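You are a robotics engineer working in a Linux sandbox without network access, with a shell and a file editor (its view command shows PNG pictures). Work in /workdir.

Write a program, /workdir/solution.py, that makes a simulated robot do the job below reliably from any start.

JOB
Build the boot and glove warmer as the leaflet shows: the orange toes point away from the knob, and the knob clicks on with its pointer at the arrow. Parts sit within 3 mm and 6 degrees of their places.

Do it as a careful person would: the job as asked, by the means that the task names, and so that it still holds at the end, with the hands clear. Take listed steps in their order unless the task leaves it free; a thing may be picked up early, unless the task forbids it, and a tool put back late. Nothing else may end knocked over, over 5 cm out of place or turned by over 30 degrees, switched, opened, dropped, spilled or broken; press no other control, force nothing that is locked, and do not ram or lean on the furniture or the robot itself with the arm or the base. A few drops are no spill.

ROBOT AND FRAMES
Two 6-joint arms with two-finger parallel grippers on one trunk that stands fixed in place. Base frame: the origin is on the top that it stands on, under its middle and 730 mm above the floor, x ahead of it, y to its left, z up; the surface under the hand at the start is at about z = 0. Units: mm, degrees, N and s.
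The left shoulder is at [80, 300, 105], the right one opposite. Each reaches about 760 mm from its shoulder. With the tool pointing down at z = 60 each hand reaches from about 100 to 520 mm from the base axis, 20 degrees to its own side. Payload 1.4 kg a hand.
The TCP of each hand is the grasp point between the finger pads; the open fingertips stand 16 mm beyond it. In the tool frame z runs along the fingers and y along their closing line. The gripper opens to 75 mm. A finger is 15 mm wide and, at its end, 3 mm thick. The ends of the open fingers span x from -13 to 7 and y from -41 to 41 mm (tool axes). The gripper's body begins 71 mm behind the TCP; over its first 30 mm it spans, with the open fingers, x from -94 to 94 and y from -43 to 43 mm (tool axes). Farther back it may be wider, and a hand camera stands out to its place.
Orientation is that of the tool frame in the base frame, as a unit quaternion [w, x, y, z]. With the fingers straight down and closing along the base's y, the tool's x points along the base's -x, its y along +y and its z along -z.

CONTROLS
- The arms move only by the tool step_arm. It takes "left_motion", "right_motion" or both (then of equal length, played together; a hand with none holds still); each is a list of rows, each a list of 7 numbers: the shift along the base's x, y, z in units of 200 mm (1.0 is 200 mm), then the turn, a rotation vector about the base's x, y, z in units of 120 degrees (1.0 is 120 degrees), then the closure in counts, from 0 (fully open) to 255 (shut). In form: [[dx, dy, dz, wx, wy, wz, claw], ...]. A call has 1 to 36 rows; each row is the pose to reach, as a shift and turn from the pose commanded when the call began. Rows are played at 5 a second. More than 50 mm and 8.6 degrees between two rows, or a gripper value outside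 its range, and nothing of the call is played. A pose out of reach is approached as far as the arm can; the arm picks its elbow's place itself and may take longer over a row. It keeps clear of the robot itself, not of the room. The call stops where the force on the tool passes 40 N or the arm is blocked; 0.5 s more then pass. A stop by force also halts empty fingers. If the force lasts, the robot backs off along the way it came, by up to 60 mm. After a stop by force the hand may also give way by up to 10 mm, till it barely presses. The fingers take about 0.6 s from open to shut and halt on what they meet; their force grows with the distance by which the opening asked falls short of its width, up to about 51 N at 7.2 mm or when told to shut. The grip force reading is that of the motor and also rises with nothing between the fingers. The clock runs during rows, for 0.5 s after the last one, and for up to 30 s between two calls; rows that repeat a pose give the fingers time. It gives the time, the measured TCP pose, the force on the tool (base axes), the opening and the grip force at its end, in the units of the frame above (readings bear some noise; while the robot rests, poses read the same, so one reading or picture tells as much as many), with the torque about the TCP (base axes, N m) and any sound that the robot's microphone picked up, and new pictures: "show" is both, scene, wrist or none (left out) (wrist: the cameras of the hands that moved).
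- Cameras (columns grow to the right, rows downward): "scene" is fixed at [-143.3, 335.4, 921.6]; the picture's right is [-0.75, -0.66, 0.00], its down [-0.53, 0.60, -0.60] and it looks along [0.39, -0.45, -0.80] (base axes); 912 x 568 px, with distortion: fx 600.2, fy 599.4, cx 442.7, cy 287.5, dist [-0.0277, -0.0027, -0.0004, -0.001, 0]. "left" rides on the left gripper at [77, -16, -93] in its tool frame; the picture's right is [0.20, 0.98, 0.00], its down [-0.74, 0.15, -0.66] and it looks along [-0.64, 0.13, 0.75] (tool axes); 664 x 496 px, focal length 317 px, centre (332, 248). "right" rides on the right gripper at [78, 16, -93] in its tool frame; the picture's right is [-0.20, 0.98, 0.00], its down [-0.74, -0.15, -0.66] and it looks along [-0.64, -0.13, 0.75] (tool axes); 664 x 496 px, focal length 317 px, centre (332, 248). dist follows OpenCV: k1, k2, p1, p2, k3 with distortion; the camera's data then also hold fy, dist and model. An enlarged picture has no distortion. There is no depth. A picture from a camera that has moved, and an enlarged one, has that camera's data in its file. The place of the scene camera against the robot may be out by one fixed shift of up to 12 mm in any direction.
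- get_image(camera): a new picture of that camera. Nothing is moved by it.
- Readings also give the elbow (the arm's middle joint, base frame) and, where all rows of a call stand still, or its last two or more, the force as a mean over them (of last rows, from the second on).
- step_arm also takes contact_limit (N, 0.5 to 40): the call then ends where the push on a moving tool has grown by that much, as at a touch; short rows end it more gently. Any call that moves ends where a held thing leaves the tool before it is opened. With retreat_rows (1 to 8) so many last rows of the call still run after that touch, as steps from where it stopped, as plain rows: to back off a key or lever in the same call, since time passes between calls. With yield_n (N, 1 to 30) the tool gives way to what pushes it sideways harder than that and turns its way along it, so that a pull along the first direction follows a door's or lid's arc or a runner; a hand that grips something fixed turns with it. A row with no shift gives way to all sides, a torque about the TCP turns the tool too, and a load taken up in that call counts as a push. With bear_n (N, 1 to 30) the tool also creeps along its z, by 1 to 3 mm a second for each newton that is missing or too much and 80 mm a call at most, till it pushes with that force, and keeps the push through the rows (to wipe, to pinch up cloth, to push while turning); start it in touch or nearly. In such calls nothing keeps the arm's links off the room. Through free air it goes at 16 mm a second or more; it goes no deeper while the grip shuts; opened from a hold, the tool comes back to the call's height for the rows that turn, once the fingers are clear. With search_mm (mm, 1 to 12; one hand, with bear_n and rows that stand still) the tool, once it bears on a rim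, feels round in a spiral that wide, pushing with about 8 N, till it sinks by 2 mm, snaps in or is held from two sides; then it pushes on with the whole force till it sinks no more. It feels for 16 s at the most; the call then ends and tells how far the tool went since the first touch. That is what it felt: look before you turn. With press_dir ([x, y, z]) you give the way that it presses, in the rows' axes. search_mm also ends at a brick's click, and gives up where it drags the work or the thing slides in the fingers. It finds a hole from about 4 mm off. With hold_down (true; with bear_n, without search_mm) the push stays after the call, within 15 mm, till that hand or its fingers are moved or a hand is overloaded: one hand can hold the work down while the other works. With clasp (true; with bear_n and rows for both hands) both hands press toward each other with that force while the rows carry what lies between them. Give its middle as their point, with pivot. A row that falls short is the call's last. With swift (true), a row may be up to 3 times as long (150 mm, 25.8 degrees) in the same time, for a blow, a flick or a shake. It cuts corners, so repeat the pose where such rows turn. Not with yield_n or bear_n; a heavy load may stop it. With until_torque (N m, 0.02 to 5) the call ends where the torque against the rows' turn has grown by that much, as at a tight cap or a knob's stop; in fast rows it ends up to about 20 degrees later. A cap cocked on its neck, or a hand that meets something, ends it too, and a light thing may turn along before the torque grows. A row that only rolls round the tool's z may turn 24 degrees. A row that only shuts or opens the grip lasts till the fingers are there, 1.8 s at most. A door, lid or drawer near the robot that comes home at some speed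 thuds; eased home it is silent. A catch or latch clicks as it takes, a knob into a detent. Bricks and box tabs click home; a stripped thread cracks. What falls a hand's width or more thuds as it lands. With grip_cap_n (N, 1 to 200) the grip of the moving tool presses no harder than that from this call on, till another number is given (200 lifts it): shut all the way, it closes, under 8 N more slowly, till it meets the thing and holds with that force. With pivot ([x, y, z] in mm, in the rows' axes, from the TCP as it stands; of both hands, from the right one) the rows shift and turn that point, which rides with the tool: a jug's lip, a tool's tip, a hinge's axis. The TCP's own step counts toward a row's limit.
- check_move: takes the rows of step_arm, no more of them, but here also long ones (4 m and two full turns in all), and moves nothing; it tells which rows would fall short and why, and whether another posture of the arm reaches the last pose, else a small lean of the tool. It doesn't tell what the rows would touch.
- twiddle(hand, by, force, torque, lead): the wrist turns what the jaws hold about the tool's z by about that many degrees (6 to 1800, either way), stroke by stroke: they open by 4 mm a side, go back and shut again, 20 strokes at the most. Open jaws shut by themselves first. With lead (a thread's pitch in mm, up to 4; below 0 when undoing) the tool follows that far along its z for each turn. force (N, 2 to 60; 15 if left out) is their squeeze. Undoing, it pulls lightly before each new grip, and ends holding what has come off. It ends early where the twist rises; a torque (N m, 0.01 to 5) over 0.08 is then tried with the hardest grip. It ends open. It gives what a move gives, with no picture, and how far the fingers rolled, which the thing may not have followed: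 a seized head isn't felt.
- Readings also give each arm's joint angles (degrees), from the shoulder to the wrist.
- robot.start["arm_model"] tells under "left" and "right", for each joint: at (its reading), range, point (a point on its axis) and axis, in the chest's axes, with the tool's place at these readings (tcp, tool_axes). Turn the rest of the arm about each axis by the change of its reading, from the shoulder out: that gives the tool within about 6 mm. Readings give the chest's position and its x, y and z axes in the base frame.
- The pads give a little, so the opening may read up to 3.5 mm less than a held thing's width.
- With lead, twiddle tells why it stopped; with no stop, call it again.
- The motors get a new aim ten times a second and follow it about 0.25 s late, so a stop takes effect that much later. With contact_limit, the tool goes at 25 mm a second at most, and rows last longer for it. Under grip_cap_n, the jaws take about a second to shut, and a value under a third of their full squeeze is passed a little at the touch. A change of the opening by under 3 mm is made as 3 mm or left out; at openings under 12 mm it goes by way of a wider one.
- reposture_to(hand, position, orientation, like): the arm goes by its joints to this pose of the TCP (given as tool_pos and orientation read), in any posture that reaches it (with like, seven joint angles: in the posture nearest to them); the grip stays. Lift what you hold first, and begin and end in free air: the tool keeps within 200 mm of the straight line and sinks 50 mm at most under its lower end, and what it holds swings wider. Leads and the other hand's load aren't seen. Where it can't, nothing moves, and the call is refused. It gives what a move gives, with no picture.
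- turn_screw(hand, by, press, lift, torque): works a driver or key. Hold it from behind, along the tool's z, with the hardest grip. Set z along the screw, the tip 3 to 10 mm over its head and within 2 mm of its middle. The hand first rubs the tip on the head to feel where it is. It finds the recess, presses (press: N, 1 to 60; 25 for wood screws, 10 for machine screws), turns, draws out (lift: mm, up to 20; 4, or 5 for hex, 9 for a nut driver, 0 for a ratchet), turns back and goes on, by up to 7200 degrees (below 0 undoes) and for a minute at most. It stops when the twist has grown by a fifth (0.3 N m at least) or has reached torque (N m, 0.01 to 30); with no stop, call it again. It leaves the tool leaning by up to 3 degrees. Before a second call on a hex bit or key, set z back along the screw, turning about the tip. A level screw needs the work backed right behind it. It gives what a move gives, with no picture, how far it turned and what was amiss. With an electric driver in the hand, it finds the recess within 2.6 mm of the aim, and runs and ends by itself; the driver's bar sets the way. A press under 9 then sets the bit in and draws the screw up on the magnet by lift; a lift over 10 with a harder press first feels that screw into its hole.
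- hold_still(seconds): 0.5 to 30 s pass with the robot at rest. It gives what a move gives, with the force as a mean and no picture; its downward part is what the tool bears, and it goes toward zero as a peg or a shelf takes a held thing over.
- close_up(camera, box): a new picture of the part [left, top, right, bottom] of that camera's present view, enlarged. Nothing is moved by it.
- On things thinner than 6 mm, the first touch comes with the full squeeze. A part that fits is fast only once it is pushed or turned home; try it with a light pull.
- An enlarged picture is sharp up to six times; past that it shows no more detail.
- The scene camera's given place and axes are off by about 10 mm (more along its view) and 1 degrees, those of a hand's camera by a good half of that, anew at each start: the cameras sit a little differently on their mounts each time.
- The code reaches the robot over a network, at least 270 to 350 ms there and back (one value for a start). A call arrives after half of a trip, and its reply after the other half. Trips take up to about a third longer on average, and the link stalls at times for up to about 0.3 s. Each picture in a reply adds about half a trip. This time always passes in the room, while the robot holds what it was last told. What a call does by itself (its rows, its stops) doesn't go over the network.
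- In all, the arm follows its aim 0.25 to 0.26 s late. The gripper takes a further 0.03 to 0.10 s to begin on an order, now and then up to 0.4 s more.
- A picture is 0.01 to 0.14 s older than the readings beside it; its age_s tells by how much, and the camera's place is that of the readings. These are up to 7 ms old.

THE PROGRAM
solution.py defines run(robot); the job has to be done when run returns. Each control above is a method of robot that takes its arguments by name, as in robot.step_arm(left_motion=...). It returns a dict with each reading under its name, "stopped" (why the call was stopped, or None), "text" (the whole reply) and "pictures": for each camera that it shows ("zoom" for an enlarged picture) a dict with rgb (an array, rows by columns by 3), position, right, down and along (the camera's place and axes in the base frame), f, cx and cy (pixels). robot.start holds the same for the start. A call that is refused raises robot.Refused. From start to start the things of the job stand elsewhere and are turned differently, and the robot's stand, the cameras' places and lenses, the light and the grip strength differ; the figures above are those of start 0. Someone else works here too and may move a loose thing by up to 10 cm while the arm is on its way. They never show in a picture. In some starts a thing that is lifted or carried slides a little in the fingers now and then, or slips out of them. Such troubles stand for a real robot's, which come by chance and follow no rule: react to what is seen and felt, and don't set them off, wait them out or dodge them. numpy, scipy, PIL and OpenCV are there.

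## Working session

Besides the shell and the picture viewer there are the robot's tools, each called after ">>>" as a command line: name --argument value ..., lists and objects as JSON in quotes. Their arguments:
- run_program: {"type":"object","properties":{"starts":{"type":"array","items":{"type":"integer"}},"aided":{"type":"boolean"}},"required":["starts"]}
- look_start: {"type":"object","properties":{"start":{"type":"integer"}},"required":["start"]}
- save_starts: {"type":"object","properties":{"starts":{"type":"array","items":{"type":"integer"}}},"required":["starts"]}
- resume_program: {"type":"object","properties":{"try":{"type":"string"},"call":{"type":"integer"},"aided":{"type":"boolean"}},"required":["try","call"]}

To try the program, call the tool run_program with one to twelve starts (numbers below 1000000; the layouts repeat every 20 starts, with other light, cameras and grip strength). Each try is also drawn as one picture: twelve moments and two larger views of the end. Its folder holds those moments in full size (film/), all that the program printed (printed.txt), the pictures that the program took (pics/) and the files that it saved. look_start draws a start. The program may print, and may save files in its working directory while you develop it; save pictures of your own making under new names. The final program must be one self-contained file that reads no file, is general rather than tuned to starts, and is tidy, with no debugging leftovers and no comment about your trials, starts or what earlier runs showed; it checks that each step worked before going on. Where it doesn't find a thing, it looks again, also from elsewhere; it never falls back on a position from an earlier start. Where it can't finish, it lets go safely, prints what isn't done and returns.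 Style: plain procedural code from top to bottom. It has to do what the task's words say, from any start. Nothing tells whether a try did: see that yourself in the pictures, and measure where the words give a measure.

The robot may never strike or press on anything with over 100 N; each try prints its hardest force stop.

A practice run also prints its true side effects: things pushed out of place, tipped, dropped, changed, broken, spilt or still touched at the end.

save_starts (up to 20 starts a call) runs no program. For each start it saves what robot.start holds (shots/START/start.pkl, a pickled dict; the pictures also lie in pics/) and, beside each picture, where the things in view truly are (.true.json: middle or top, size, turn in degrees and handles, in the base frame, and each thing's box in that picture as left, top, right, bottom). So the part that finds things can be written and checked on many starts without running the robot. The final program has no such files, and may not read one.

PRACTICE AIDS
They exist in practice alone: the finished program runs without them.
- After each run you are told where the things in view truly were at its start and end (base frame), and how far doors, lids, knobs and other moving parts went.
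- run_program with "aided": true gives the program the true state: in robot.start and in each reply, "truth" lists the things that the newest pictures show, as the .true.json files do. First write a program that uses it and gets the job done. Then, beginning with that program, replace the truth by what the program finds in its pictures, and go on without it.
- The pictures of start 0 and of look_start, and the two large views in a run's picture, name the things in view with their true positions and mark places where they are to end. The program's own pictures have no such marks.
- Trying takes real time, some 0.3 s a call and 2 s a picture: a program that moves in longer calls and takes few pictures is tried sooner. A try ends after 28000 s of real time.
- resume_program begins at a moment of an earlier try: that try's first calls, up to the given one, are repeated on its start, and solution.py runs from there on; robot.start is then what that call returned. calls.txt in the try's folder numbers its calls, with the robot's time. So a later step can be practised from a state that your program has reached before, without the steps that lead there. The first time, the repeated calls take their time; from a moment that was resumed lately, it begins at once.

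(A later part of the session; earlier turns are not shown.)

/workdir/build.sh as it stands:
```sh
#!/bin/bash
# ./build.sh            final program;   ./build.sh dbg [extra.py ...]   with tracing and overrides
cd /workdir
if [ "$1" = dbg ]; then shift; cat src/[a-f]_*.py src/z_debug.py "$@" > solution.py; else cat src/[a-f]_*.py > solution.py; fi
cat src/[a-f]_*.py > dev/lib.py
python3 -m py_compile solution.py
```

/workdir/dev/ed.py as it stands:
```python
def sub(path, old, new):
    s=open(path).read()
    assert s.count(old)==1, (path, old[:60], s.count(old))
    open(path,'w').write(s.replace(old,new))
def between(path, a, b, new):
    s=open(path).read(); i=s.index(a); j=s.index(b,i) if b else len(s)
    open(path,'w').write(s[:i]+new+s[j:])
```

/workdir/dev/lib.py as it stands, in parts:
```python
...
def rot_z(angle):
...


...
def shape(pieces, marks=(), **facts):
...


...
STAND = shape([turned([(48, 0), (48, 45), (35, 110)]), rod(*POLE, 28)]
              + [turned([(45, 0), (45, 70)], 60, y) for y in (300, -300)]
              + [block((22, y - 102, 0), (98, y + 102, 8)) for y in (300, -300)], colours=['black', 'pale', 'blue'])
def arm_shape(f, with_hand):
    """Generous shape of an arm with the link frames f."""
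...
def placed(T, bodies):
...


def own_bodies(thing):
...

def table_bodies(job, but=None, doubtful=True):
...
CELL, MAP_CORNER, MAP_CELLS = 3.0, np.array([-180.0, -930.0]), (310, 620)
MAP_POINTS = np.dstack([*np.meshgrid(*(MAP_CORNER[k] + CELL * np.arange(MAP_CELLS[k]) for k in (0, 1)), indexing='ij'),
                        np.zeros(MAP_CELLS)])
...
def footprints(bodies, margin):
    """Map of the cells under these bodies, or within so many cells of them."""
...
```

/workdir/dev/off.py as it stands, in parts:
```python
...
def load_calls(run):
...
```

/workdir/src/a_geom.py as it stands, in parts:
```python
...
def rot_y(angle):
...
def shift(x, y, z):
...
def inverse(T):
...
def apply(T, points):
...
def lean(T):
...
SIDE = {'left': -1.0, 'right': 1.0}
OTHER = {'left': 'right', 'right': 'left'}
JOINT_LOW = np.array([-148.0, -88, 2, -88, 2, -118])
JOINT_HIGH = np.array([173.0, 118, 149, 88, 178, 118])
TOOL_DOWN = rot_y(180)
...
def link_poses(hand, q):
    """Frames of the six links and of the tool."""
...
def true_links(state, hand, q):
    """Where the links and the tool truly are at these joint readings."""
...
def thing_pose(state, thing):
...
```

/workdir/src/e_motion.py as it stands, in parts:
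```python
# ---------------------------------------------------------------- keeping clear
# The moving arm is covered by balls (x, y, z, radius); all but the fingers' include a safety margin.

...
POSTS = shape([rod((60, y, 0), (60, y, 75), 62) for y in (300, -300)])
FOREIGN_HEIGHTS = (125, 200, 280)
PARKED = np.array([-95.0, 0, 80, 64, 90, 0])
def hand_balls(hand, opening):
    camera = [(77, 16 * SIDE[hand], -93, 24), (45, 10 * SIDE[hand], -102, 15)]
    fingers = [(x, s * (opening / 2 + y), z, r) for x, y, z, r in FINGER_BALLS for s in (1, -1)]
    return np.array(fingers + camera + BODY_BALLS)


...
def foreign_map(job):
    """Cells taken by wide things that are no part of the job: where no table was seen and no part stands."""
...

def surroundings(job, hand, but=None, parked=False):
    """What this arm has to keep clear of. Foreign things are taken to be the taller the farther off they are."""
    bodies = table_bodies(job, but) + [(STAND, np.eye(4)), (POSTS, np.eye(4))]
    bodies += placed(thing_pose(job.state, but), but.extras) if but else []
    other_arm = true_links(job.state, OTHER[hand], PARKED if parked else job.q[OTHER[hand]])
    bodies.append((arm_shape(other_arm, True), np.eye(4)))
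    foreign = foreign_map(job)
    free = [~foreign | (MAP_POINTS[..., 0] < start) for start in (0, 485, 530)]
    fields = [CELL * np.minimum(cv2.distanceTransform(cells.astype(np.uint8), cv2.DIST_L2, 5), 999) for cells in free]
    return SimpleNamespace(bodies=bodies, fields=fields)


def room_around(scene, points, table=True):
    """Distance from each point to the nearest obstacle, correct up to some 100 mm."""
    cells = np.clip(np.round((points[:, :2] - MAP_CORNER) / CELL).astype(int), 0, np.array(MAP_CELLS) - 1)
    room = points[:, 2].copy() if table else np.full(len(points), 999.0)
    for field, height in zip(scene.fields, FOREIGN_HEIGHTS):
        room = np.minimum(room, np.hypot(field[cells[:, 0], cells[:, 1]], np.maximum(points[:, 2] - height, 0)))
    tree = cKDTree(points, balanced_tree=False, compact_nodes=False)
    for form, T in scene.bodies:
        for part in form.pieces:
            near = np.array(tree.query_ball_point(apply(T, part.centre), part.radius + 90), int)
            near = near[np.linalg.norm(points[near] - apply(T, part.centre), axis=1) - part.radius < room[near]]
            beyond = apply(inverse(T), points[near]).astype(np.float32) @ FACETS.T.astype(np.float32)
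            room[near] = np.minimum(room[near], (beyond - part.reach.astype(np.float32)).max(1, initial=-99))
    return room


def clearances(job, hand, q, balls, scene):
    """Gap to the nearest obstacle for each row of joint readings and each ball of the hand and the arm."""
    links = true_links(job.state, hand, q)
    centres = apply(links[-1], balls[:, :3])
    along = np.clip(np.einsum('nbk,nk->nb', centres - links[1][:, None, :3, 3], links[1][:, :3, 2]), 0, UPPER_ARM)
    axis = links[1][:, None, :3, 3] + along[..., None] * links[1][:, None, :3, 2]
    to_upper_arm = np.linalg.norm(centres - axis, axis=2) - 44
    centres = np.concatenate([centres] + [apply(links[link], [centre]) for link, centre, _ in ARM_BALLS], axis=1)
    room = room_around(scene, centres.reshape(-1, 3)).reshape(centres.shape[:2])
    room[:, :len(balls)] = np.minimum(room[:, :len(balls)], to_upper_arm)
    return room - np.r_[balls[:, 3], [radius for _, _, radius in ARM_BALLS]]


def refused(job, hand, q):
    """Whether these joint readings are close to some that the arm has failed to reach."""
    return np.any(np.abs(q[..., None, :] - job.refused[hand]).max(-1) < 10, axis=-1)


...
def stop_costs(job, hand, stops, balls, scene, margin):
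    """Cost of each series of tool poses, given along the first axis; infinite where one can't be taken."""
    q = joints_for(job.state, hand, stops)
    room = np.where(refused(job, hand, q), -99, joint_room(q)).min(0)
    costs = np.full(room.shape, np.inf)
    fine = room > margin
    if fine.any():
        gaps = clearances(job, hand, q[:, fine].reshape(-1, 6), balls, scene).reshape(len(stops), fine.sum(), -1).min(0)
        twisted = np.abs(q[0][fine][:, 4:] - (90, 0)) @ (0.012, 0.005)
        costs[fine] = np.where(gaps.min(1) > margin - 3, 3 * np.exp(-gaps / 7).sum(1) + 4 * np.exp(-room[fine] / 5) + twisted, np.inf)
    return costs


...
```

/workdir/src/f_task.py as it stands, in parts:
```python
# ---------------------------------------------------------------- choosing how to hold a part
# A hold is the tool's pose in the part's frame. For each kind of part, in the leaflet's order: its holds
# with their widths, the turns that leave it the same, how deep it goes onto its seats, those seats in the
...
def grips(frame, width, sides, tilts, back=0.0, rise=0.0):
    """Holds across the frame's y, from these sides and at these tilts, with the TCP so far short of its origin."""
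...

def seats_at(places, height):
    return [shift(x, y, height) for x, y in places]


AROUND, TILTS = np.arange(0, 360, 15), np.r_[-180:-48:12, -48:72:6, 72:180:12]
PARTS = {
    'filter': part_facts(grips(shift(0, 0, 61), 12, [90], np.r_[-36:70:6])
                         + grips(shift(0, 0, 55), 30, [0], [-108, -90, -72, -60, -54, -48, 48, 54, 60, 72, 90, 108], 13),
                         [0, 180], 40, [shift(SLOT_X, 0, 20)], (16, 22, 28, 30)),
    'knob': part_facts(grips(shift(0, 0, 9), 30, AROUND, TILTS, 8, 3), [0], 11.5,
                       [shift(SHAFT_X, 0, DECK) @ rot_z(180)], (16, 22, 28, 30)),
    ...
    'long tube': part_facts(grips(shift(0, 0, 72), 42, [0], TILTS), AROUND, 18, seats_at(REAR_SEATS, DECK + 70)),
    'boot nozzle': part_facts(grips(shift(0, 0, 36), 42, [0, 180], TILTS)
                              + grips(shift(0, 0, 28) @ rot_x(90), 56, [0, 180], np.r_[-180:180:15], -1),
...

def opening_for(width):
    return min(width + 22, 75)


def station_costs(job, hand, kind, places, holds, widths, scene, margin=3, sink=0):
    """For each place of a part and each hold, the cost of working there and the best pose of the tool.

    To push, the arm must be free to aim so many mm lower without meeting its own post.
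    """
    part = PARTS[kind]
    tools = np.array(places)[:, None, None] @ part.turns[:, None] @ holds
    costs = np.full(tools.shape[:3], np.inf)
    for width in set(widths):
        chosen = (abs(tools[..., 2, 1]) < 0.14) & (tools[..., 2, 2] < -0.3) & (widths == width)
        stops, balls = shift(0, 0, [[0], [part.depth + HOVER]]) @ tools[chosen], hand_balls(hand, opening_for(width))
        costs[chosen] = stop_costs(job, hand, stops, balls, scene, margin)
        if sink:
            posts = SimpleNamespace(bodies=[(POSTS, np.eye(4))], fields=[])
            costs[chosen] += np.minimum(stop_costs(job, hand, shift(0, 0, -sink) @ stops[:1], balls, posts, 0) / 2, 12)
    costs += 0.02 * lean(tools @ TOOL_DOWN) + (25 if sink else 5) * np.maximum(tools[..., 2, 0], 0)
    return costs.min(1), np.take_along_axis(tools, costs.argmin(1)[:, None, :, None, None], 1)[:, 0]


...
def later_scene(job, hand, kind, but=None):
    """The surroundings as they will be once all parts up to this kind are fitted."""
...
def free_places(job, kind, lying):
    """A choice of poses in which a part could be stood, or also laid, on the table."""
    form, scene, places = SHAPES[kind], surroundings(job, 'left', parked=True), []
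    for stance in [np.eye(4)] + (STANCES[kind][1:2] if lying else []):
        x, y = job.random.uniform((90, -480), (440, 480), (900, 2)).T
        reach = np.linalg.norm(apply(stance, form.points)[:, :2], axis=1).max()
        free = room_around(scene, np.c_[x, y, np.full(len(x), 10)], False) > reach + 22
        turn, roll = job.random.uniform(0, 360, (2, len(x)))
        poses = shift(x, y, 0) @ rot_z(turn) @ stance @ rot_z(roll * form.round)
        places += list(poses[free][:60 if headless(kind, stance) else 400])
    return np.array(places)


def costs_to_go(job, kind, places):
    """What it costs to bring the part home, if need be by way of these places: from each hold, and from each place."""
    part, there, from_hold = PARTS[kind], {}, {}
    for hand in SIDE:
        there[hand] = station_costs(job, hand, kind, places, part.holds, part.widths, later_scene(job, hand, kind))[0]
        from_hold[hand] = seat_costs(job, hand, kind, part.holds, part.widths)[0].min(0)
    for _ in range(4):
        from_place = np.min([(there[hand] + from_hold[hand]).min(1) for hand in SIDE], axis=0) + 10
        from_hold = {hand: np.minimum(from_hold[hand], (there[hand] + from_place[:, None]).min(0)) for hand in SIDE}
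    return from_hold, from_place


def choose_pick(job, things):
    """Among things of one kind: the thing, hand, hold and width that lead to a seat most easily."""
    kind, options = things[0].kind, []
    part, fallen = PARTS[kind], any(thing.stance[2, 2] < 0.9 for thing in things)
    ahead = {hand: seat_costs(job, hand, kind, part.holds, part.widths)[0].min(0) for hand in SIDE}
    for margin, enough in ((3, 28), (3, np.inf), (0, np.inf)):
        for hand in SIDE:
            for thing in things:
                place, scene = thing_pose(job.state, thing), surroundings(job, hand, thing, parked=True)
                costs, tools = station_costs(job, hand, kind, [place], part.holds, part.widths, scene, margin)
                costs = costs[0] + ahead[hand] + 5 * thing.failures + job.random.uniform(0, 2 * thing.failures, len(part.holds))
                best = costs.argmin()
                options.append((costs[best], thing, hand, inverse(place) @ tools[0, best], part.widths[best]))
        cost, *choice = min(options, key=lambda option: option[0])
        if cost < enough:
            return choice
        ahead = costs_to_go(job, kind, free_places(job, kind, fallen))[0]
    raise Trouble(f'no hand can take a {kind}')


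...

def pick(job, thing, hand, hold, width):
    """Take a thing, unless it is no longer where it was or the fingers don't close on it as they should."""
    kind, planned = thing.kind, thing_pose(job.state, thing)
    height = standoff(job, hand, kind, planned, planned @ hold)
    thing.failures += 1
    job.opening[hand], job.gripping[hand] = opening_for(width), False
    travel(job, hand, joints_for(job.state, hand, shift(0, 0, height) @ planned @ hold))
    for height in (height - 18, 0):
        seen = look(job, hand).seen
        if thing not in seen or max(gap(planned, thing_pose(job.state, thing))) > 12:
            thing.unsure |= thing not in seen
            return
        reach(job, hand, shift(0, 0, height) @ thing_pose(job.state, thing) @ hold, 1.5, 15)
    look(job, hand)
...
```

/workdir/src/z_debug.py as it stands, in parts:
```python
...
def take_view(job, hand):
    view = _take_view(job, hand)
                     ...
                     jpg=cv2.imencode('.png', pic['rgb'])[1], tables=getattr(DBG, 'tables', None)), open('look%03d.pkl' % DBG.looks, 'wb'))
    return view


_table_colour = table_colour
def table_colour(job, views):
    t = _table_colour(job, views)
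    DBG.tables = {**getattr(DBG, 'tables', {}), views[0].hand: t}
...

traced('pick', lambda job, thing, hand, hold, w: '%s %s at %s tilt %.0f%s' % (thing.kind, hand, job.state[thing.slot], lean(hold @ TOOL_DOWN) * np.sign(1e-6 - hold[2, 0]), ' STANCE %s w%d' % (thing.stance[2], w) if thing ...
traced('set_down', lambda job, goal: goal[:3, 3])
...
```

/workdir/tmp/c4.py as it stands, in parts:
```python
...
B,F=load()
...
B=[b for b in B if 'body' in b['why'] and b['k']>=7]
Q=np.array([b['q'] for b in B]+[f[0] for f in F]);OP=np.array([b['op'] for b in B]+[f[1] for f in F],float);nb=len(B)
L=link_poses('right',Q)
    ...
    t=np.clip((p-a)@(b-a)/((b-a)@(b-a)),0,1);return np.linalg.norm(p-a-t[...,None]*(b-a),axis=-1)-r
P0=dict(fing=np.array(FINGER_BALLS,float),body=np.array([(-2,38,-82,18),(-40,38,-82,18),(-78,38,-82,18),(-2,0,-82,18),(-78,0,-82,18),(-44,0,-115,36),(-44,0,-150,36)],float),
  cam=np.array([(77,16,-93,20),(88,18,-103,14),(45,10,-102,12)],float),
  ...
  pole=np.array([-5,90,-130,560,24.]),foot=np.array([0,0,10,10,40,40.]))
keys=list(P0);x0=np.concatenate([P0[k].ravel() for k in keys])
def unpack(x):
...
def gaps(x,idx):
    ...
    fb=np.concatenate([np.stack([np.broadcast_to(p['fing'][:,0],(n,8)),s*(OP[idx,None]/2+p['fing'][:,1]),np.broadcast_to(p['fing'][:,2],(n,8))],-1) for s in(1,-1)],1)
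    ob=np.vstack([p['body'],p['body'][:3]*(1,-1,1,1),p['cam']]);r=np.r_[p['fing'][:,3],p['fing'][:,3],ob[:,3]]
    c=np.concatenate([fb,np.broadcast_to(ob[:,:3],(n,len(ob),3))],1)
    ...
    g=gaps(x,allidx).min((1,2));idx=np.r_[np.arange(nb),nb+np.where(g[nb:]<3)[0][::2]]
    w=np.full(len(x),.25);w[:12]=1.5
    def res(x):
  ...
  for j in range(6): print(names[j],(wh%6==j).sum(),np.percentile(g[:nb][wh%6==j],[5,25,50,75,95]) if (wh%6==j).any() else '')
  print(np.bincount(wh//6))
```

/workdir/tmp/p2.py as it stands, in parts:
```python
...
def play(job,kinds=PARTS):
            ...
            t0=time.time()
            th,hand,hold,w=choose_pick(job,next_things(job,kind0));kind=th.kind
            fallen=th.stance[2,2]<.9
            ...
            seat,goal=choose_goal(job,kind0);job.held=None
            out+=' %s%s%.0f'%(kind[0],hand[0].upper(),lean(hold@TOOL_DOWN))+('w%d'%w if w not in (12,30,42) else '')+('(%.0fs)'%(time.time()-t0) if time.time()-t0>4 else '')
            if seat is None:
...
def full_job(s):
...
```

```bash
cd /workdir && python3 - <<'EOF'
import sys;sys.path.insert(0,'dev')
from ed import *
f='tmp/c4.py'
between(f,"P0=dict(","keys=list","""P0=dict(fing=np.array([[1.5,1.5,10.5,5.5],[2,3,-2,6],[-12,1,1,7],[1,7,-22,9],[-27,4,-22,12],[-2,13,-50,13],[-36,11,-55,15],[-72,11,-58,15]],float),body=np.array([(-2,22,-88,20),(-76,22,-88,20),(-44,0,-115,36),(-44,0,-150,33)],float),
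  cam=np.array([(80,18,-93,12),(87,18,-110,16)],float),
  base=np.array([0,5,28,99,45,8.]),link1=np.array([0,0,-25,15,15,15,22.]),upper=np.array([0,0,130,5,10,130,30.]),sh=np.array([0,0,0,10,10,10,35.]),
  pole=np.array([4,84,-171,560,20.]),foot=np.array([0,0,10,10,40,40.]))
""")
sub(f,"p['body'][:3]*(1,-1,1,1)","p['body'][:2]*(1,-1,1,1)")
sub(f,"w[:12]=1.5","w[:]=.6;w[:12]=2")
sub(f,"  print(np.bincount(wh//6))","""  print(np.bincount(wh//6))
  print('J3 free max',np.sort(Q[nb:,2])[-200::20]);o=np.argsort(-g[:nb])[:30]
  for i in o: print('%.0f'%g[i],Q[i],L[-1][i][:3,3],B[i]['k'],'%.0f'%B[i]['d'],names[wh[i]%6],wh[i]//6)""")
EOF
time OMP_NUM_THREADS=1 timeout 570 python3 tmp/c4.py
```

```text
1684 bnd [-5.8 -3.3 -1.2  0.1  1.6  5.6 13.4] free<0 379 <-3 77
1647 bnd [-5.1 -3.2 -1.1  0.1  1.5  5.5 14.2] free<0 358 <-3 75
1653 bnd [-5.1 -3.1 -1.1  0.1  1.4  5.4 13. ] free<0 379 <-3 68
fing [[6, 2, 14, 5], [6, 5, -5, 6], [-10, 2, 12, 6], [2, 10, -28, 9], [-33, 5, -24, 13], [1, 19, -54, 12], [-46, 13, -55, 17], [-84, 17, -58, 14]]
body [[-6, 22, -79, 19], [-94, 20, -81, 21], [-43, -1, -115, 35], [-44, 0, -150, 32]]
cam [[82, 19, -103, 16], [89, 19, -112, 17]]
base [1, 10, 35, 110, 50, -4]
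link1 [0, 0, -25, 15, 15, 15, 22]
upper [-1, 1, 130, 4, 5, 130, 28]
sh [-5, 1, 16, 5, 2, 22, 43]
pole [7, 84, -174, 559, 17]
foot [-3, -5, 9, 11, 35, 40]
base 311 [-3.4 -1.2  0.4  2.   6.3]
link1 1 [5.9 5.9 5.9 5.9 5.9]
upper 64 [-2.2 -1.4  0.1  1.   2.6]
sh 659 [-2.7 -0.9  0.1  1.2  3.4]
pole 138 [-3.7 -1.7 -0.1  2.4 13.4]
foot 28 [-5.2 -1.4 -0.   2.6  6.1]
[ 89  32  49  35  24  71  27  89  66  19  25  31  15  43  31  58   5  12   0   3  10   7 165 295]
J3 free max [154.2 154.6 155.1 155.7 156.3 156.7 157.6 158.3 159.5 161. ]
75 [ 94.3  37.   55.2  84.5  62.9 -82.1] [ -9.8 130.1 124.9] 22 5 pole 17
70 [-74.7 -15.3 127.8  85.3 139.1 109.9] [   4.1 -469.3  112.7] 22 7 base 8
56 [ 78.3  18.1  84.5  80.3  72.1 -99.6] [121.4  43.8 115.1] 22 4 pole 7
55 [ 90.6  27.3  68.5  80.3  84.6 -86.9] [ 83.8 105.3 131. ] 19 5 pole 17
32 [ 86.6   5.3  98.   74.8  93.1 -90.8] [131.1   1.5 132.1] 22 3 pole 17
31 [ 89.8   1.9  89.4  79.1  91.9 -83. ] [110.2   9.3 186.6] 13 6 pole 17
23 [ 99.3  -5.6 136.9  63.6 115.7 -58.5] [ 141.4 -142.4   56.2] 30 10 base 4
20 [  76.6  -19.4  127.7   77.5   71.1 -100.2] [  86.2 -134.9   89.2] 27 5 base 0
20 [ 97.2  -1.8 128.   69.1 103.4 -40.4] [ 106.7 -140.7   60.4] 31 9 base 0
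19 [ 96.4   1.  127.8  75.1 114.3 -43. ] [ 139.9 -152.8   80.4] 29 9 base 2
17 [ 94.3  13.8  85.3  69.6 101.3 -88.4] [107.   82.4 157.3] 17 3 pole 7
16 [ 97.7  22.   75.6  72.6  95.7 -81.1] [ 65.1 107.7 143.8] 16 4 pole 7
13 [ 96.   -7.4 107.4  68.4 106.4 -84.4] [119.5 -14.1 166. ] 17 3 pole 21
13 [-116.7   -6.7  151.3   63.4  131.8  -51.4] [ -94.9 -304.3   60.4] 29 9 base 7
12 [102.9   8.1  81.3  71.5  94.4 -51.6] [ 27.3  54.8 195.4] 11 7 pole 17
10 [ 90.2  24.5  93.3  51.9  48.4 -74.7] [-20.4 102.9  58.9] 32 7 foot 1
10 [ 88.7   0.2 122.7  27.   98.4  14.2] [81.6 42.1 56.9] 32 8 pole 5
10 [-42.4   4.7 141.4  80.6 128.2 -27. ] [  25.3 -428.7   94.8] 21 9 base 4
9 [ 84.4  21.4  83.7  79.   52.4 -94.8] [ 28.3  60.3 112.3] 22 4 pole 7
9 [ 84.8   1.5 122.   11.3 112.4  20.7] [145.1  95.1  90. ] 28 10 pole 23
9 [87.7  9.9 96.7 69.2 93.7 41.1] [ 53.7   2.5 109. ] 28 10 pole 0
9 [ 76.    1.3 121.7  44.6 113.4  61. ] [161.1 -20.8  44.9] 32 6 pole 23
9 [ 86.3  43.4  61.8  57.  116.   53.8] [133.5 198.2  55. ] 32 9 base 1
8 [ 83.9  -0.1 121.6  18.9 122.5  33. ] [168.5  66.8  93.5] 27 9 pole 23
8 [ 99.8  24.9  68.7  82.3  73.5 -78.4] [-12.2  81.6 143.2] 21 4 pole 6
8 [ 49.8 -42.6 155.6  46.6  50.5 -59.8] [  97.3 -137.4   38.5] 32 8 base 3
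8 [ 63.1   5.  131.8  67.1  36.9  61. ] [  0.8 -71.7 108. ] 26 10 pole 0
8 [-41.5 -16.4 137.4  71.7  86.5  15.1] [ 143.2 -344.7   59.2] 30 10 base 8
8 [ 94.9  11.6 110.2   4.7  73.5 -11.9] [-18.9 172.1 110.2] 24 6 pole 23
8 [-24.5 -40.  149.4  54.8  98.7  27.9] [ 176.3 -358.    39.4] 33 9 sh 22
real	0m36.929s
user	0m36.323s
sys	0m0.245s
```

```bash
cd /workdir && python3 - <<'EOF'
import sys;sys.path.insert(0,'dev')
from ed import *
f='src/e_motion.py'
between(f,"# The moving arm is covered","FOREIGN_HEIGHTS =",'''# The moving arm is covered by balls (x, y, z, radius). The robot won't let them enter certain zones round its
# stand and its upper arms; each zone is a rounded box (pose, half sizes, radius) in the frame of the readings.

FINGER_BALLS = [(3, 2, 11, 6), (4, 4, -4, 6.5), (-10, 2, 7, 6.5), (2, 9, -27, 9), (-32, 5, -24, 13),
                (1, 17, -53, 12), (-45, 13, -55, 17), (-82, 16, -58, 14)]
BODY_BALLS = [(x, y, -81, 20) for x in (-6, -90) for y in (-22, 22)] + [(-44, 0, -115, 36), (-44, 0, -150, 33)]
ARM_BALLS = [(1, (0, 0, z), 46) for z in (110, 160, 210, 264)] + [(2, (x, 0, 55), 44) for x in (20, 75, 130, 185)] + [
    (3, (0, 0, 0), 48), (4, (0, 0, 0), 48)]
STAND_ZONES = [(shift(61, y, 0), (31, 106, 56), 0) for y in (300, -300)] + [
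    (shift(-3, 0, 0), (0, 11, 30), 40), (shift(-80, 0, 322) @ rot_y(-19), (0, 0, 255), 20)]
ARM_ZONES = [(shift(-4, 0, 16), (4, 2, 22), 44), (shift(0, 0, 130), (4, 5, 130), 28)]
''')
sub(f,"camera = [(77, 16 * SIDE[hand], -93, 24), (45, 10 * SIDE[hand], -102, 15)]","camera = [(81, 18 * SIDE[hand], -100, 17), (89, 19 * SIDE[hand], -112, 17), (45, 10 * SIDE[hand], -102, 13)]")
between(f,"def surroundings(","def room_around",'''def surroundings(job, hand, but=None, parked=False):
    """What this arm has to keep clear of. Foreign things are taken to be the taller the farther off they are."""
    other_q = PARKED if parked else job.q[OTHER[hand]]
    bodies = table_bodies(job, but) + (placed(thing_pose(job.state, but), but.extras) if but else [])
    bodies.append((shape(arm_shape(true_links(job.state, OTHER[hand], other_q), True).pieces[2:]), np.eye(4)))
    foreign = foreign_map(job)
    free = [~foreign | (MAP_POINTS[..., 0] < start) for start in (0, 485, 530)]
    fields = [CELL * np.minimum(cv2.distanceTransform(cells.astype(np.uint8), cv2.DIST_L2, 5), 999) for cells in free]
    return SimpleNamespace(bodies=bodies, fields=fields, other_q=other_q)


''')
between(f,"def clearances(","def refused(",'''def room_to_zones(zones, frame, points):
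    gaps = []
    for T, half, radius in zones:
        beyond = abs(apply(inverse(frame @ T), points)) - half
        gaps.append(np.linalg.norm(np.maximum(beyond, 0), axis=-1) + np.minimum(beyond.max(-1), 0) - radius)
    return np.min(gaps, axis=0)


def clearances(job, hand, q, balls, scene, reserve=4):
    """Gap to the nearest obstacle for each row of joint readings and each ball of the hand and the arm."""
    def centres(links):
        return np.concatenate([apply(links[-1], balls[:, :3])] + [apply(links[link], [at]) for link, at, _ in ARM_BALLS], axis=1)

    links = link_poses(hand, q)
    read, other = centres(links), link_poses(OTHER[hand], scene.other_q)
    room = np.minimum(room_to_zones(STAND_ZONES, np.eye(4), read), room_to_zones(ARM_ZONES, other[1], read))
    room[:, :len(balls)] = np.minimum(room[:, :len(balls)], room_to_zones(ARM_ZONES, links[1], read[:, :len(balls)]))
    room = np.minimum(room - reserve, room_around(scene, centres(true_links(job.state, hand, q)).reshape(-1, 3)).reshape(room.shape))
    return room - np.r_[balls[:, 3], [radius for _, _, radius in ARM_BALLS]]


''')
sub(f,"balls, scene).reshape(len(stops), fine.sum(), -1).min(0)","balls, scene, 1.5 * margin)\n        gaps = gaps.reshape(len(stops), fine.sum(), -1).min(0)")
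sub(f,".max(-1) < 10, axis=-1)",".max(-1) < 6, axis=-1)")
sub(f,"    return view\n\n\n\n\ndef look_at","    return view\n\n\ndef look_at")
sub('src/a_geom.py',"[173.0, 118, 149,","[173.0, 118, 158,")
f='src/f_task.py'
sub(f,"""def opening_for(width):
    return min(width + 22, 75)""","""def opening_for(width, margin=3):
    return min(width + 10 + 4 * margin, 75)""")
sub(f,"hand_balls(hand, opening_for(width))","hand_balls(hand, opening_for(width, margin))")
sub(f,"posts = SimpleNamespace(bodies=[(POSTS, np.eye(4))], fields=[])","empty = SimpleNamespace(bodies=[], fields=[], other_q=scene.other_q)")
sub(f,"balls, posts, 0)","balls, empty, 0)")
sub(f,"surroundings(job, 'left', parked=True), []\n","surroundings(job, 'left', parked=True), []\n    scene.bodies.append((STAND, np.eye(4)))\n")
sub(f,"inverse(place) @ tools[0, best], part.widths[best]))","inverse(place) @ tools[0, best], part.widths[best], margin))")
sub(f,"the thing, hand, hold and width that lead","the thing, hand, hold, width and margin that lead")
sub(f,"def pick(job, thing, hand, hold, width):","def pick(job, thing, hand, hold, width, margin):")
sub(f,"job.opening[hand], job.gripping[hand] = opening_for(width), False\n    travel","job.opening[hand], job.gripping[hand] = opening_for(width, margin), False\n    travel")
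sub(f,"grips(shift(0, 0, 36), 42, [0, 180], TILTS)","grips(shift(0, 0, 36), 42, [0, 180], TILTS) + grips(shift(25, 0, 42), 42, [0, 180], TILTS)")
sub('src/z_debug.py',"lambda job, thing, hand, hold, w: '%s %s at %s tilt %.0f%s' % (thing.kind, hand, job.state[thing.slot], lean(hold @ TOOL_DOWN) * np.sign(1e-6 - hold[2, 0]), ","lambda job, thing, hand, hold, w, m: '%s %s at %s tilt %.0f%s%s' % (thing.kind, hand, job.state[thing.slot], lean(hold @ TOOL_DOWN) * np.sign(1e-6 - hold[2, 0]), ' TIGHT' * (m < 3), ")
sub('tmp/p2.py',"th,hand,hold,w=","th,hand,hold,w,m=")
sub('tmp/p2.py',"+('w%d'%w if","+'!'*(m<3)+'x'*int(kind[0]=='b' and hold[0,3]>10)+('w%d'%w if")
sub('tmp/p2.py',"lean(hold@TOOL_DOWN))","lean(hold@TOOL_DOWN)*np.sign(1e-6-hold[2,0]))")
EOF
./build.sh dbg; export OMP_NUM_THREADS=1; (timeout 550 python3 tmp/p2.py 0 1 2 3 4 5 6 7 8 9 > tmp/o1.txt 2>&1 &) ; timeout 550 python3 tmp/p2.py 10 11 12 13 14 15 16 17 18 19 > tmp/o2.txt 2>&1; sleep 15; cat tmp/o1.txt tmp/o2.txt | cut -c1-260
```

```text
0 [ 255. -200.    0.]  fR18 kR0 sR12 sR6 sL24 sL54 gR36 gR30 lR30 lR36 bR0x> bR42x bR0x> bR48x 5s
1 [ 255. -100.    0.]  fL24 kR0 sR6 sR12 sR12 sR12 gL36 gR24 lR30 lR24 bR42x bL60x 2s
2 [255. 300.   0.]  fL6 kL18 sL6 sL12 sR30 sL0 gL30 gL30 lL30 lL42 bL0x> bL42x bR0x> bL42x 7s
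3 [ 205. -350.    0.]  fR18 kR6(5s)> kR0 sR6 sR6 sR6 sR18 gL42 gR18 lR30 lR36 bR12x> bR48x bL0x> bR48x 10s
4 [255.  50.   0.]  fL12 kL0 sL6 sR12 sL12 sR18 gL42 gR30 lL30 lL66 bR0x> bL48x bL0> bL54x 7s
5 [255.   0.   0.]  fL12 kR6 sL12 sR6 sL12 sR18 gR24 gR30 lR30 lL30 bL48x bL6x> bR48x 5s
6 [ 255. -200.    0.]  fR6 kR12 sR12 sR12 sL24 sR6 gL36 gR18 lR30 lR30 bL0x> bR42x bR12x> bR48x 7s
7 [205. 200.   0.]  kL-12!(9s)> fL12 kL6 sL12 sL6 sR24 sL24 gR36 gL24 lL30 lL30 bL0x> bL48x bR-6x> bL48x 13s
8 no base
9 [ 255. -100.    0.]  fL24 kR12 sL12 sL18 sL48 sR-18 gL42 gR24 lR24 lR42 bR42x bR0x> bR54x 4s
10 [255. 200.   0.]  fL6 kL12 sL12 sL6 sL18 sL6 gR42 gL24 lL30 lL30 bL42x bL42x 2s
11 [ 205. -350.    0.]  fR6 kR0 sR12 sR18 sR0 sL36 gL42 gR18 lR30 lR36 bL6x> bR48x bR0x> bR48x 7s
12 [ 255. -200.    0.]  bL24x> kR0!(7s)> fR6 kR6 sR12 sR12 sL18 sR18 gR30 gR36 lR42 bR42x bR0> bR48x 13s
13 [ 255. -100.    0.]  fL48 kR0 sR12 sR12 sL42 sR54 gR42 gR24 lL42 bR0x> bR42x bL30> bR54x 6s
14 [255. 100.   0.]  fL12 sL12 sR12 sL6 sR18 gL36 gL18 lR30 bL48x bR0x> bL54x 4s
15 [255. 200.   0.]  fL12 kL0 sL12 sL42 sL48 sR54 gL24 gL36 lR42 lL30 bL48x bL42x 2s
16 no base
17 [255. 100.   0.]  fL0 kL6 sL6 sL12 sL24 sR18 gL18 gR36 lL30 lL30 bL0x> bL48x bR0x> bL54x 7s
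18 [ 205. -250.    0.]  bR42x> fR6 kR-6 sR12 sR18 sR6 sR18 gL42 gR18 lR30 lR24 bR48x bL0x> bR48x 8s
19 [255.   0.   0.]  fL18 kR6 sL12 sR6 sL24 sR12 gL36 gR42 lL30 lL42 bL48x bR0x> bR48x 5s
```

```bash
cd /workdir && python3 - <<'EOF'
import sys;sys.path.insert(0,'dev')
from ed import *
f='src/f_task.py'
between(f,"# A hold is the tool's pose","def seats_at",'''# A hold is the tool's pose in the part's frame. For each kind of part, in the leaflet's order: its holds with
# their widths and penalties, the turns that leave it the same, how deep it goes onto its seats, those seats
# in the base's frame, and the pushes that are tried to get it home.

def grips(frame, width, sides, tilts, back=0.0, rise=0.0, penalty=0.0):
    """Holds across the frame's y, from these sides and at these tilts, with the TCP so far short of its origin."""
    leaning = shift(0, 0, rise * np.cos(np.radians(tilts))) @ rot_y(-np.array(tilts))
    holds = frame @ rot_z(np.array(sides))[:, None] @ leaning @ TOOL_DOWN @ shift(0, 0, -back)
    return [(hold, width, penalty) for hold in holds.reshape(-1, 4, 4)]


def part_facts(holds, turns, depth, seats, pushes=(10, 16)):
    holds, widths, penalties = map(np.array, zip(*holds))
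    return SimpleNamespace(holds=holds, widths=widths, penalties=penalties, turns=rot_z(np.array(turns)),
                           depth=depth, seats=seats, pushes=pushes)


''')
sub(f,"+ grips(shift(25, 0, 42), 42, [0, 180], TILTS)","\n                              + grips(shift(25, 0, 42), 42, [0, 180], TILTS, penalty=8)")
sub(f,"TILTS) \n","TILTS)\n")
sub(f,"(there[hand] + from_hold[hand]).min(1)","(there[hand] + from_hold[hand] + part.penalties).min(1)")
sub(f,"costs = costs[0] + ahead[hand] + 5 * thing.failures + job.random.uniform(0, 2 * thing.failures, len(part.holds))","costs = costs[0] + part.penalties + ahead[hand] + thing.failures * job.random.uniform(5, 7, len(part.holds))")
EOF
cat > tmp/p5.py <<'EOF'
import sys;sys.path.insert(0,'tmp')
from p2 import *
rng=np.random.default_rng(0);kind=sys.argv[1];tot=np.zeros(3,int)
for s in range(20):
    job=full_job(s)
    if job.base is None: continue
    allthings=list(job.things);part=PARTS[kind];order=list(PARTS)
    for th in [t for t in allthings if t.kind==kind]:
        x0=job.state[th.slot].copy();n=0
        for _ in range(200):
            a=rng.uniform(0,6.283);r=rng.uniform(45,100);job.state[th.slot]=x0+(r*np.cos(a),r*np.sin(a),rng.uniform(-20,20))
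            job.things=allthings
            own=footprints(placed(thing_pose(job.state,th),own_bodies(th)),0)
            if (own&footprints(table_bodies(job,th)+[(STAND,np.eye(4))],3)).any() or (own&~job.bare).any() or job.state[th.slot][0]<-40: continue
            job.things=[t for t in allthings if t.kind not in order[:order.index(kind)]]
            lev=2
            for i,m in enumerate((3,0)):
                if min(station_costs(job,h,kind,[thing_pose(job.state,th)],part.holds,part.widths,later_scene(job,h,kind,th),m)[0].min() for h in SIDE)<np.inf: lev=i;break
            tot[lev]+=1;n+=1
            if lev==2: print(s,job.state[th.slot],'base',job.state[job.base.slot][:2])
            if n>=int(sys.argv[2]): break
        job.state[th.slot]=x0
print(kind,tot)
EOF
./build.sh dbg; export OMP_NUM_THREADS=1; time python3 tmp/p5.py 'boot nozzle' 12
```

```text
2 [ 380.4 -150.4  168.6] base [255. 300.]
10 [ 168.2 -256.3   -0.6] base [255. 200.]
12 [485.7 -84.1 185.5] base [ 255. -200.]
12 [ 407.6 -210.9  149.2] base [ 255. -200.]
12 [ 419.7 -169.6  160.5] base [ 255. -200.]
12 [462.7 -82.7 186.1] base [ 255. -200.]
13 [415.1 -87.6 -47.5] base [ 255. -100.]
18 [ 366.2 -404.6  -98. ] base [ 205. -250.]
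18 [ 342.7 -417.5  -64.3] base [ 205. -250.]
18 [ 345.  -400.1  -75.9] base [ 205. -250.]
18 [ 359.5 -429.3  -72. ] base [ 205. -250.]
18 [ 351.4 -259.6  -60.8] base [ 205. -250.]
18 [ 333.9 -281.7  -73.9] base [ 205. -250.]
18 [ 368.7 -394.8  -91.4] base [ 205. -250.]
18 [ 360.3 -410.4  -91.3] base [ 205. -250.]
boot nozzle [396  14  15]
real	0m13.196s
user	0m12.908s
sys	0m0.115s
```

```bash
cd /workdir && cat > tmp/mv.py <<'EOF'
import sys;sys.path.insert(0,'dev')
from off import *
import glob
for d in sorted(glob.glob(f'runs/{sys.argv[1]}*')):
    L=load_calls(d[5:]);first={};done=set()
    for n,name,kw,r in L:
        for t in r.get('truth',[]) if kw.get('show') else []:
            c=np.array(t['centre'])
            if t.get('tilt',0)>5 or c[2]>60 or t['name'] not in('boot nozzle','glove nozzle','short tube','long tube','timer knob','warmer base','filter rest','air filter'): continue
            ks=[k for k in first if k[0]==t['name'] and np.linalg.norm(c-first[k][0])<6]
            if ks: first[ks[0]][2]=n
            else: first[(t['name'],len(first))]=[c,n,n,t['yaw']]
    for k,(c,n0,n1,yaw) in first.items():
        prev=[(np.linalg.norm(c-v[0]),v) for j,v in first.items() if j[0]==k[0] and v[2]<n0 and abs(v[0][2]-c[2])<1.5]
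        if prev and n0>14 and min(p[0] for p in prev)<105:
            dd,v=min(prev,key=lambda p:p[0]);print(d[5:],k[0],v[0][:2],v[3],'->',c[:2],yaw,'%.0f mm'%dd,'calls',v[2],n0)
EOF
python3 tmp/mv.py 011; python3 tmp/mv.py 010_start4[123]
```

```text
011_start46 boot nozzle [ 319. -439.] -10.0 -> [ 382. -459.] -53.0 66 mm calls 354 390
011_start48 boot nozzle [ 214. -374.] 87.0 -> [ 156. -365.] 84.0 59 mm calls 39 41
011_start49 boot nozzle [ 260. -474.] 82.0 -> [ 217. -435.] 79.0 58 mm calls 367 377
011_start50 boot nozzle [ 159. -207.] -105.0 -> [ 171. -299.] -112.0 93 mm calls 347 350
010_start41 boot nozzle [ 328. -470.] -29.0 -> [ 377. -428.] -35.0 65 mm calls 64 69
```

```bash
cd /workdir && python3 tmp/sum.py 011 | grep -a "boot.*PUSH\|^==" | cut -c1-260 | sed 's/PICK c[0-9]* boot nozzle//'; grep -n "^PUSH_HOME c415" runs/011_start49/trace.txt
```

```text
== runs/011_start44/trace.txt
 left at [ 269.3 -304.4 -85.5] tilt 48 |PUSH c369 8:231.5 10:231.8 16:230.5 1:230.8 => [-0.7 0.9 -2.4 0. 0. 0.1] 0.73/52 T [312.0, 105.0, 258.0] yaw -90.0 tilt 0
 left at [392.2 394.2 93.7] tilt 54 |PUSH c416 8:231.1 1:231.2 => [-1.1 0.1 -0.1 0.1 2.7 -0.5] 0.83/53 T [313.0, -6.0, 258.0] yaw -90.0 tilt 0
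== runs/011_start45/trace.txt
 left at [431.7 170.9 349.2] tilt 48 |PUSH c342 8:232.6 10:233.3 16:232.2 1:232.6 8:232.5 10:233.3 16:232.4 1:232.6 8:232.3 10:233.4 16:232.2 1:232.3 => [-0.4 -0.4 0.5 -0.3 2.3 0.5] 0.83/53 T [313.0, 55.0, 258.0] yaw -90.0 tilt 0
 right at [ 432. -128.7 40.5] tilt 48 |PUSH c423 8:232.3 10:233.1 16:232.0 1:232.3 8:232.2 10:232.6 16:231.8 1:232.0 => [-0.8 -0.6 -3.1 0.3 -0.2 -0.2] 0.68/42 T [312.0, -54.0, 258.0] yaw -90.0 tilt 0
== runs/011_start46/trace.txt
 right at [219.7 150.1 70.5] tilt 42 |PUSH c331 8:232.8 10:230.5 1:231.7 => [-0.1 0.5 0.7 -0.1 4. -1.1] 0.82/64 T [313.0, -255.0, 258.0] yaw -91.0 tilt 0
 right at [ 314.6 -456.7 81.9] tilt 0 |PUSH c357
 right at [ 368.6 -467.4 36.9] tilt 42 |PUSH c406 8:232.1 10:232.4 16:229.2 1:231.4 => [0.1 0.3 0.9 1. 4.5 0.3] 0.89/64 T [313.0, -145.0, 258.0] yaw -90.0 tilt 0
== runs/011_start47/trace.txt
== runs/011_start48/trace.txt
 right at [339.3 164.2 64.8] tilt 42 |PUSH c368 8:232.5 10:233.1 16:230.3 1:230.4 => [-0.4 0.1 0.2 0.1 2.4 -0.4] 0.82/117 T [312.0, -255.0, 258.0] yaw -90.0 tilt 0
== runs/011_start49/trace.txt
 right at [ 347.6 -384. 58.8] tilt 48 |PUSH c415 8:233.2 10:233.2 16:229.7 1:232.3 8:239.9 10:239.6 16:236.5 1:237.8 8:231.2 1:231.8 => [-0.7 0.1 1.4 -0.4 -1.5 -1. ] 0.79/53 T [312.0, -155.0, 258.0] yaw -91.0 tilt 0
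== runs/011_start50/trace.txt
 left at [303.6 608.6 -13.1] tilt 36 |PUSH c332 8:231.9 10:229.9 1:230.9 => [-0. -0.1 -0.1 -0.4 3.4 0.2] 0.88/60 T [313.0, 255.0, 258.0] yaw -90.0 tilt 0
== runs/011_start51/trace.txt
 right at [132.4 116.6 -2.9] tilt 42 |PUSH c326 8:230.7 1:230.7 => [-1.1 -0.1 -1. -0.1 3.1 0.2] 0.79/79 T [263.0, -295.0, 258.0] yaw -90.0 tilt 0
 right at [348.3 -5. 42.3] tilt 48 |PUSH c378 8:231.9 10:230.6 1:231.0 => [-1. -1.6 -0.4 1. 1.7 -0.9] 0.64/45 T [263.0, -405.0, 258.0] yaw -90.0 tilt 0
== runs/011_start52/trace.txt
== runs/011_start53/trace.txt
757:PUSH_HOME c415 boot nozzle [ 42. -55. 230.]
```

```bash
cd /workdir && cat dev/ba.py; cat tmp/v.py; grep -a -n "^PICK.*boot\|^PUSH_HOME.*boot\|^SET_DOWN\| LOOK \|^SEATED boot" runs/011_start45/trace.txt | tail -42 | cut -c1-110
```

```text
from off import *
def bundle(build,P,groups,prior=1.0,iters=6,fixed=(),pose_prior=(3,3,3,2,2,2),quiet=False):
    """groups: list of dict(views, T, screens)"""
    names=[k for k in P if k not in fixed];P=dict(P);P0=dict(P)
    for g in groups: g.setdefault('T0',g['T'])
    for it in range(iters):
        form=build(SimpleNamespace(**P));alt=[build(SimpleNamespace(**{**P,k:P[k]+1e-3})) for k in names]
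        n=len(names)+6*len(groups);H=np.zeros((n,n));b=np.zeros(n);stat=[]
        for gi,g in enumerate(groups):
            T=g['T'];g['fits']=[]
            for v in g['views']:
                e=visible_edges(v,T,[(form,np.eye(4))],g['screens'])
                if len(e)<3: continue
                pts,px,nn=edges_in_view(v,T,e);mm=pts[:,2]/v.f
                reach=max(2,round((1.6 if it<2 else .9)/np.median(mm)))
                off,found=find_edges(v,px,nn,e[:,6],reach)
                Jp=edge_jacobian(v,T,e,pts,nn);N=Jp[:,:3];J=np.zeros((len(e),n));J[:,len(names)+6*gi:][:,:6]=Jp
                m=e[:,6]!=0
                if m.any():
                    idx=cKDTree(form.marks[:,:3]).query(e[m,:3])[1]
                    for k,f in enumerate(alt):
                        if len(f.marks)==len(form.marks): J[m,k]=np.sum((f.marks[idx,:3]-form.marks[idx,:3])*N[m],1)/1e-3
                if (~m).any():
                    No=N[~m];here=np.sum(No*e[~m,:3],1);S=np.array([(No@p.points.T).max(1) for p in form.pieces])
                    dist=np.array([abs((e[~m,:3]@FACETS.T-p.reach).max(1)) for p in form.pieces])
                    which=(abs(S-here)+dist).argmin(0)
                    for k,f in enumerate(alt):
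                        d=np.zeros(len(No))
                        for pi in set(which):
                            w=which==pi;p0=form.pieces[pi].points
                            sc=No[w]@p0.T;sc=sc-sc.max(1,keepdims=True);dd=np.linalg.norm(e[~m,:3][w][:,None]-p0,axis=2)
                            wt=np.exp(sc/np.linalg.norm(No[w],axis=1)[:,None]/.03)/(dd+.3);wt/=wt.sum(1,keepdims=True)
                            d[w]=np.sum(wt*(No[w]@(f.pieces[pi].points-p0).T),1)/1e-3
                        J[~m,k]=d
                sig=np.hypot(.35,(.35 if it<2 else .12)/mm);w=found/sig**2/(1+(off/sig/1.5)**2)**2
                H+=J.T@(J*w[:,None]);b+=J.T@(w*off);stat.append((off*mm)[found])
                g['fits'].append(SimpleNamespace(view=v,pose=T,edges=e,good=found&(abs(off)<1.5*sig)))
            s=slice(len(names)+6*gi,len(names)+6*gi+6);K=g.get('K',np.diag(1/np.square(pose_prior)));H[s,s]+=K;b[s]-=K@to_twist(inverse(g['T0'])@T)
        for k,nm in enumerate(names): H[k,k]+=1/prior**2;b[k]-=(P[nm]-P0[nm])/prior**2
        x=np.linalg.solve(H,b)
        for k,nm in enumerate(names): P[nm]+=x[k]
        for gi,g in enumerate(groups): g['T']=g['T']@from_twist(x[len(names)+6*gi:][:6])
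    sd=np.sqrt(np.diag(np.linalg.inv(H)));r=np.concatenate(stat)
    print('median |res| mm %.3f n %d'%(np.median(abs(r)),len(r)));print(', '.join('%s=%.2f(%.2f)'%(nm,P[nm],sd[k]) for k,nm in enumerate(names)))
    return P
def sheet(fits,path='tmp/b.png',cols=2,k=1):
    ims=[draw(f.view,[f],k) for f in fits];ims+=[0*ims[0]]*(-len(ims)%cols)
    cv2.imwrite(path,np.vstack([np.hstack(ims[i:i+cols]) for i in range(0,len(ims),cols)]))
import sys;sys.path.insert(0,'dev')
from off import *
# usage: v.py run n[:x0,y0,x1,y1] ... ; k scale
run=sys.argv[1];ims=[];k=float(sys.argv[2]);raw='raw' in sys.argv
for a in sys.argv[3:]:
    if a=='raw': continue
    n,*box=a.split(':');job,v=load_look(run,int(n));F=[] if raw else redo(job,v)
    if raw: v.image=v.rgb.astype('f4')
    im=draw(v,F,k)
    if box: x0,y0,x1,y1=[int(int(x)*k) for x in box[0].split(',')];im=im[y0:y1,x0:x1]
    ims.append(im)
H=max(i.shape[0] for i in ims);W=max(i.shape[1] for i in ims)
ims=[np.pad(i,((0,H-i.shape[0]),(0,W-i.shape[1]),(0,0))) for i in ims];c=max(1,min(len(ims),1500//W))
ims+=[0*ims[0]]*(-len(ims)%c)
cv2.imwrite('tmp/b.png',np.vstack([np.hstack(ims[i:i+c]) for i in range(0,len(ims),c)]))
613: LOOK 94 0.2s seen ['ba', 'bo'] shares 0.99/73 0.84/216 0.77/62 play [ 0.07 -0.09 -0.11 -0.19  0.23 -0.09]
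619: LOOK 95 0.2s seen ['ba', 'bo'] shares 0.72/254 0.90/80 play [-0.17 -0.08 -0.03  0.03 -0.13 -0.33] unsure 
624:PICK c329 boot nozzle left at [431.7 170.9 349.2] tilt 48
629: LOOK 96 0.1s seen ['bo'] shares 0.73/111 play [ 0.02 -0.06 -0.06 -0.23 -0.01 -0.08] unsure []
635: LOOK 97 0.1s seen ['bo'] shares 0.65/51 play [-0.08  0.03 -0.03 -0.15 -0.02  0.01] unsure []
639: LOOK 98 0.1s seen ['bo'] shares 0.79/69 play [-0.13  0.06 -0.04 -0.15 -0.    0.  ] unsure []
644: LOOK 99 0.1s seen [] shares 0.82/60 play [0. 0. 0. 0. 0. 0.] unsure []
649:PUSH_HOME c342 boot nozzle [ 42.  55. 230.]
654: LOOK 100 0.1s seen [] shares 0.92/69 play [0. 0. 0. 0. 0. 0.] unsure []
659: LOOK 101 0.1s seen [] shares 0.92/69 play [0. 0. 0. 0. 0. 0.] unsure []
668: LOOK 102 0.1s seen [] shares 0.90/45 play [0. 0. 0. 0. 0. 0.] unsure []
673: LOOK 103 0.1s seen [] shares 0.89/57 play [0. 0. 0. 0. 0. 0.] unsure []
679: LOOK 104 0.1s seen [] shares 0.85/62 play [0. 0. 0. 0. 0. 0.] unsure []
690: LOOK 105 0.1s seen [] shares 0.88/42 play [0. 0. 0. 0. 0. 0.] unsure []
695: LOOK 106 0.1s seen [] shares 0.85/51 play [0. 0. 0. 0. 0. 0.] unsure []
701: LOOK 107 0.1s seen [] shares 0.84/59 play [0. 0. 0. 0. 0. 0.] unsure []
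711: LOOK 108 0.1s seen [] shares 0.92/44 play [0. 0. 0. 0. 0. 0.] unsure []
717: LOOK 109 0.0s seen [] shares  play [0. 0. 0. 0. 0. 0.] unsure []
719:SEATED boot nozzle [-0.4 -0.4  0.5 -0.3  2.3  0.5] 0.83/53 est-true [ 0.3 -2.4  0. ] true [313.0, 55.0, 25
722:PICK c382 boot nozzle right at [  43.  -139.7   81.5] tilt 6
730: LOOK 110 0.2s seen ['ba', 'bo'] shares 0.90/137 0.84/163 play [-0.05 -0.09 -0.11  0.16  0.04  0.02] unsur
734: LOOK 111 0.2s seen ['ba', 'bo'] shares 0.96/90 0.83/161 play [-0.01 -0.08 -0.05  0.09 -0.02  0.02] unsure
742: LOOK 112 0.2s seen ['ba', 'bo'] shares 1.00/48 0.65/124 play [ 0.01 -0.01  0.02  0.04 -0.08  0.02] unsure
747: LOOK 113 0.3s seen ['ba'] shares 0.76/120 0.77/121 0.76/120 0.97/112 play [ 0.04  0.01  0.05 -0.01 -0.08 
752:SET_DOWN c400 [ 431.8 -128.4    0. ]
758: LOOK 114 0.2s seen [] shares 0.76/119 0.76/120 0.76/119 0.00/0 play [0. 0. 0. 0. 0. 0.] unsure []
763: LOOK 115 0.1s seen [] shares 0.80/126 play [0. 0. 0. 0. 0. 0.] unsure []
771: LOOK 116 0.2s seen ['bo'] shares 1.00/12 0.85/167 play [-0.   -0.   -0.   -0.01  0.01 -0.  ] unsure []
775:PICK c412 boot nozzle right at [ 432.  -128.7   40.5] tilt 48
779: LOOK 117 0.1s seen ['bo'] shares 0.64/96 play [ 0.   -0.04 -0.04 -0.02  0.02  0.  ] unsure []
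784: LOOK 118 0.1s seen ['bo'] shares 0.67/55 play [-0.11 -0.    0.    0.03  0.    0.05] unsure []
788: LOOK 119 0.1s seen ['bo'] shares 0.92/78 play [-0.03  0.13  0.07  0.06  0.07 -0.04] unsure []
793: LOOK 120 0.1s seen [] shares 0.89/58 play [0. 0. 0. 0. 0. 0.] unsure []
798:PUSH_HOME c423 boot nozzle [ 42. -55. 230.]
803: LOOK 121 0.1s seen [] shares 0.83/54 play [0. 0. 0. 0. 0. 0.] unsure []
808: LOOK 122 0.1s seen [] shares 0.88/57 play [0. 0. 0. 0. 0. 0.] unsure []
817: LOOK 123 0.1s seen [] shares 0.86/36 play [0. 0. 0. 0. 0. 0.] unsure []
822: LOOK 124 0.1s seen [] shares 0.88/51 play [0. 0. 0. 0. 0. 0.] unsure []
828: LOOK 125 0.1s seen [] shares 0.81/51 play [0. 0. 0. 0. 0. 0.] unsure []
837: LOOK 126 0.1s seen [] shares 0.91/39 play [0. 0. 0. 0. 0. 0.] unsure []
843: LOOK 127 0.1s seen [] shares  play [0. 0. 0. 0. 0. 0.] unsure []
845:SEATED boot nozzle [-0.8 -0.6 -3.1  0.3 -0.2 -0.2] 0.68/42 est-true [ 1.5 -4.  -0. ] true [312.0, -54.0, 2
```

```bash
cd /workdir && OMP_NUM_THREADS=1 python3 tmp/v.py 011_start45 1.5 96:80,0,580,330 97:80,0,580,330 101:80,0,580,330 109:80,0,580,330 111:80,0,580,330 113:80,0,580,330
```

```text
(no output)
```

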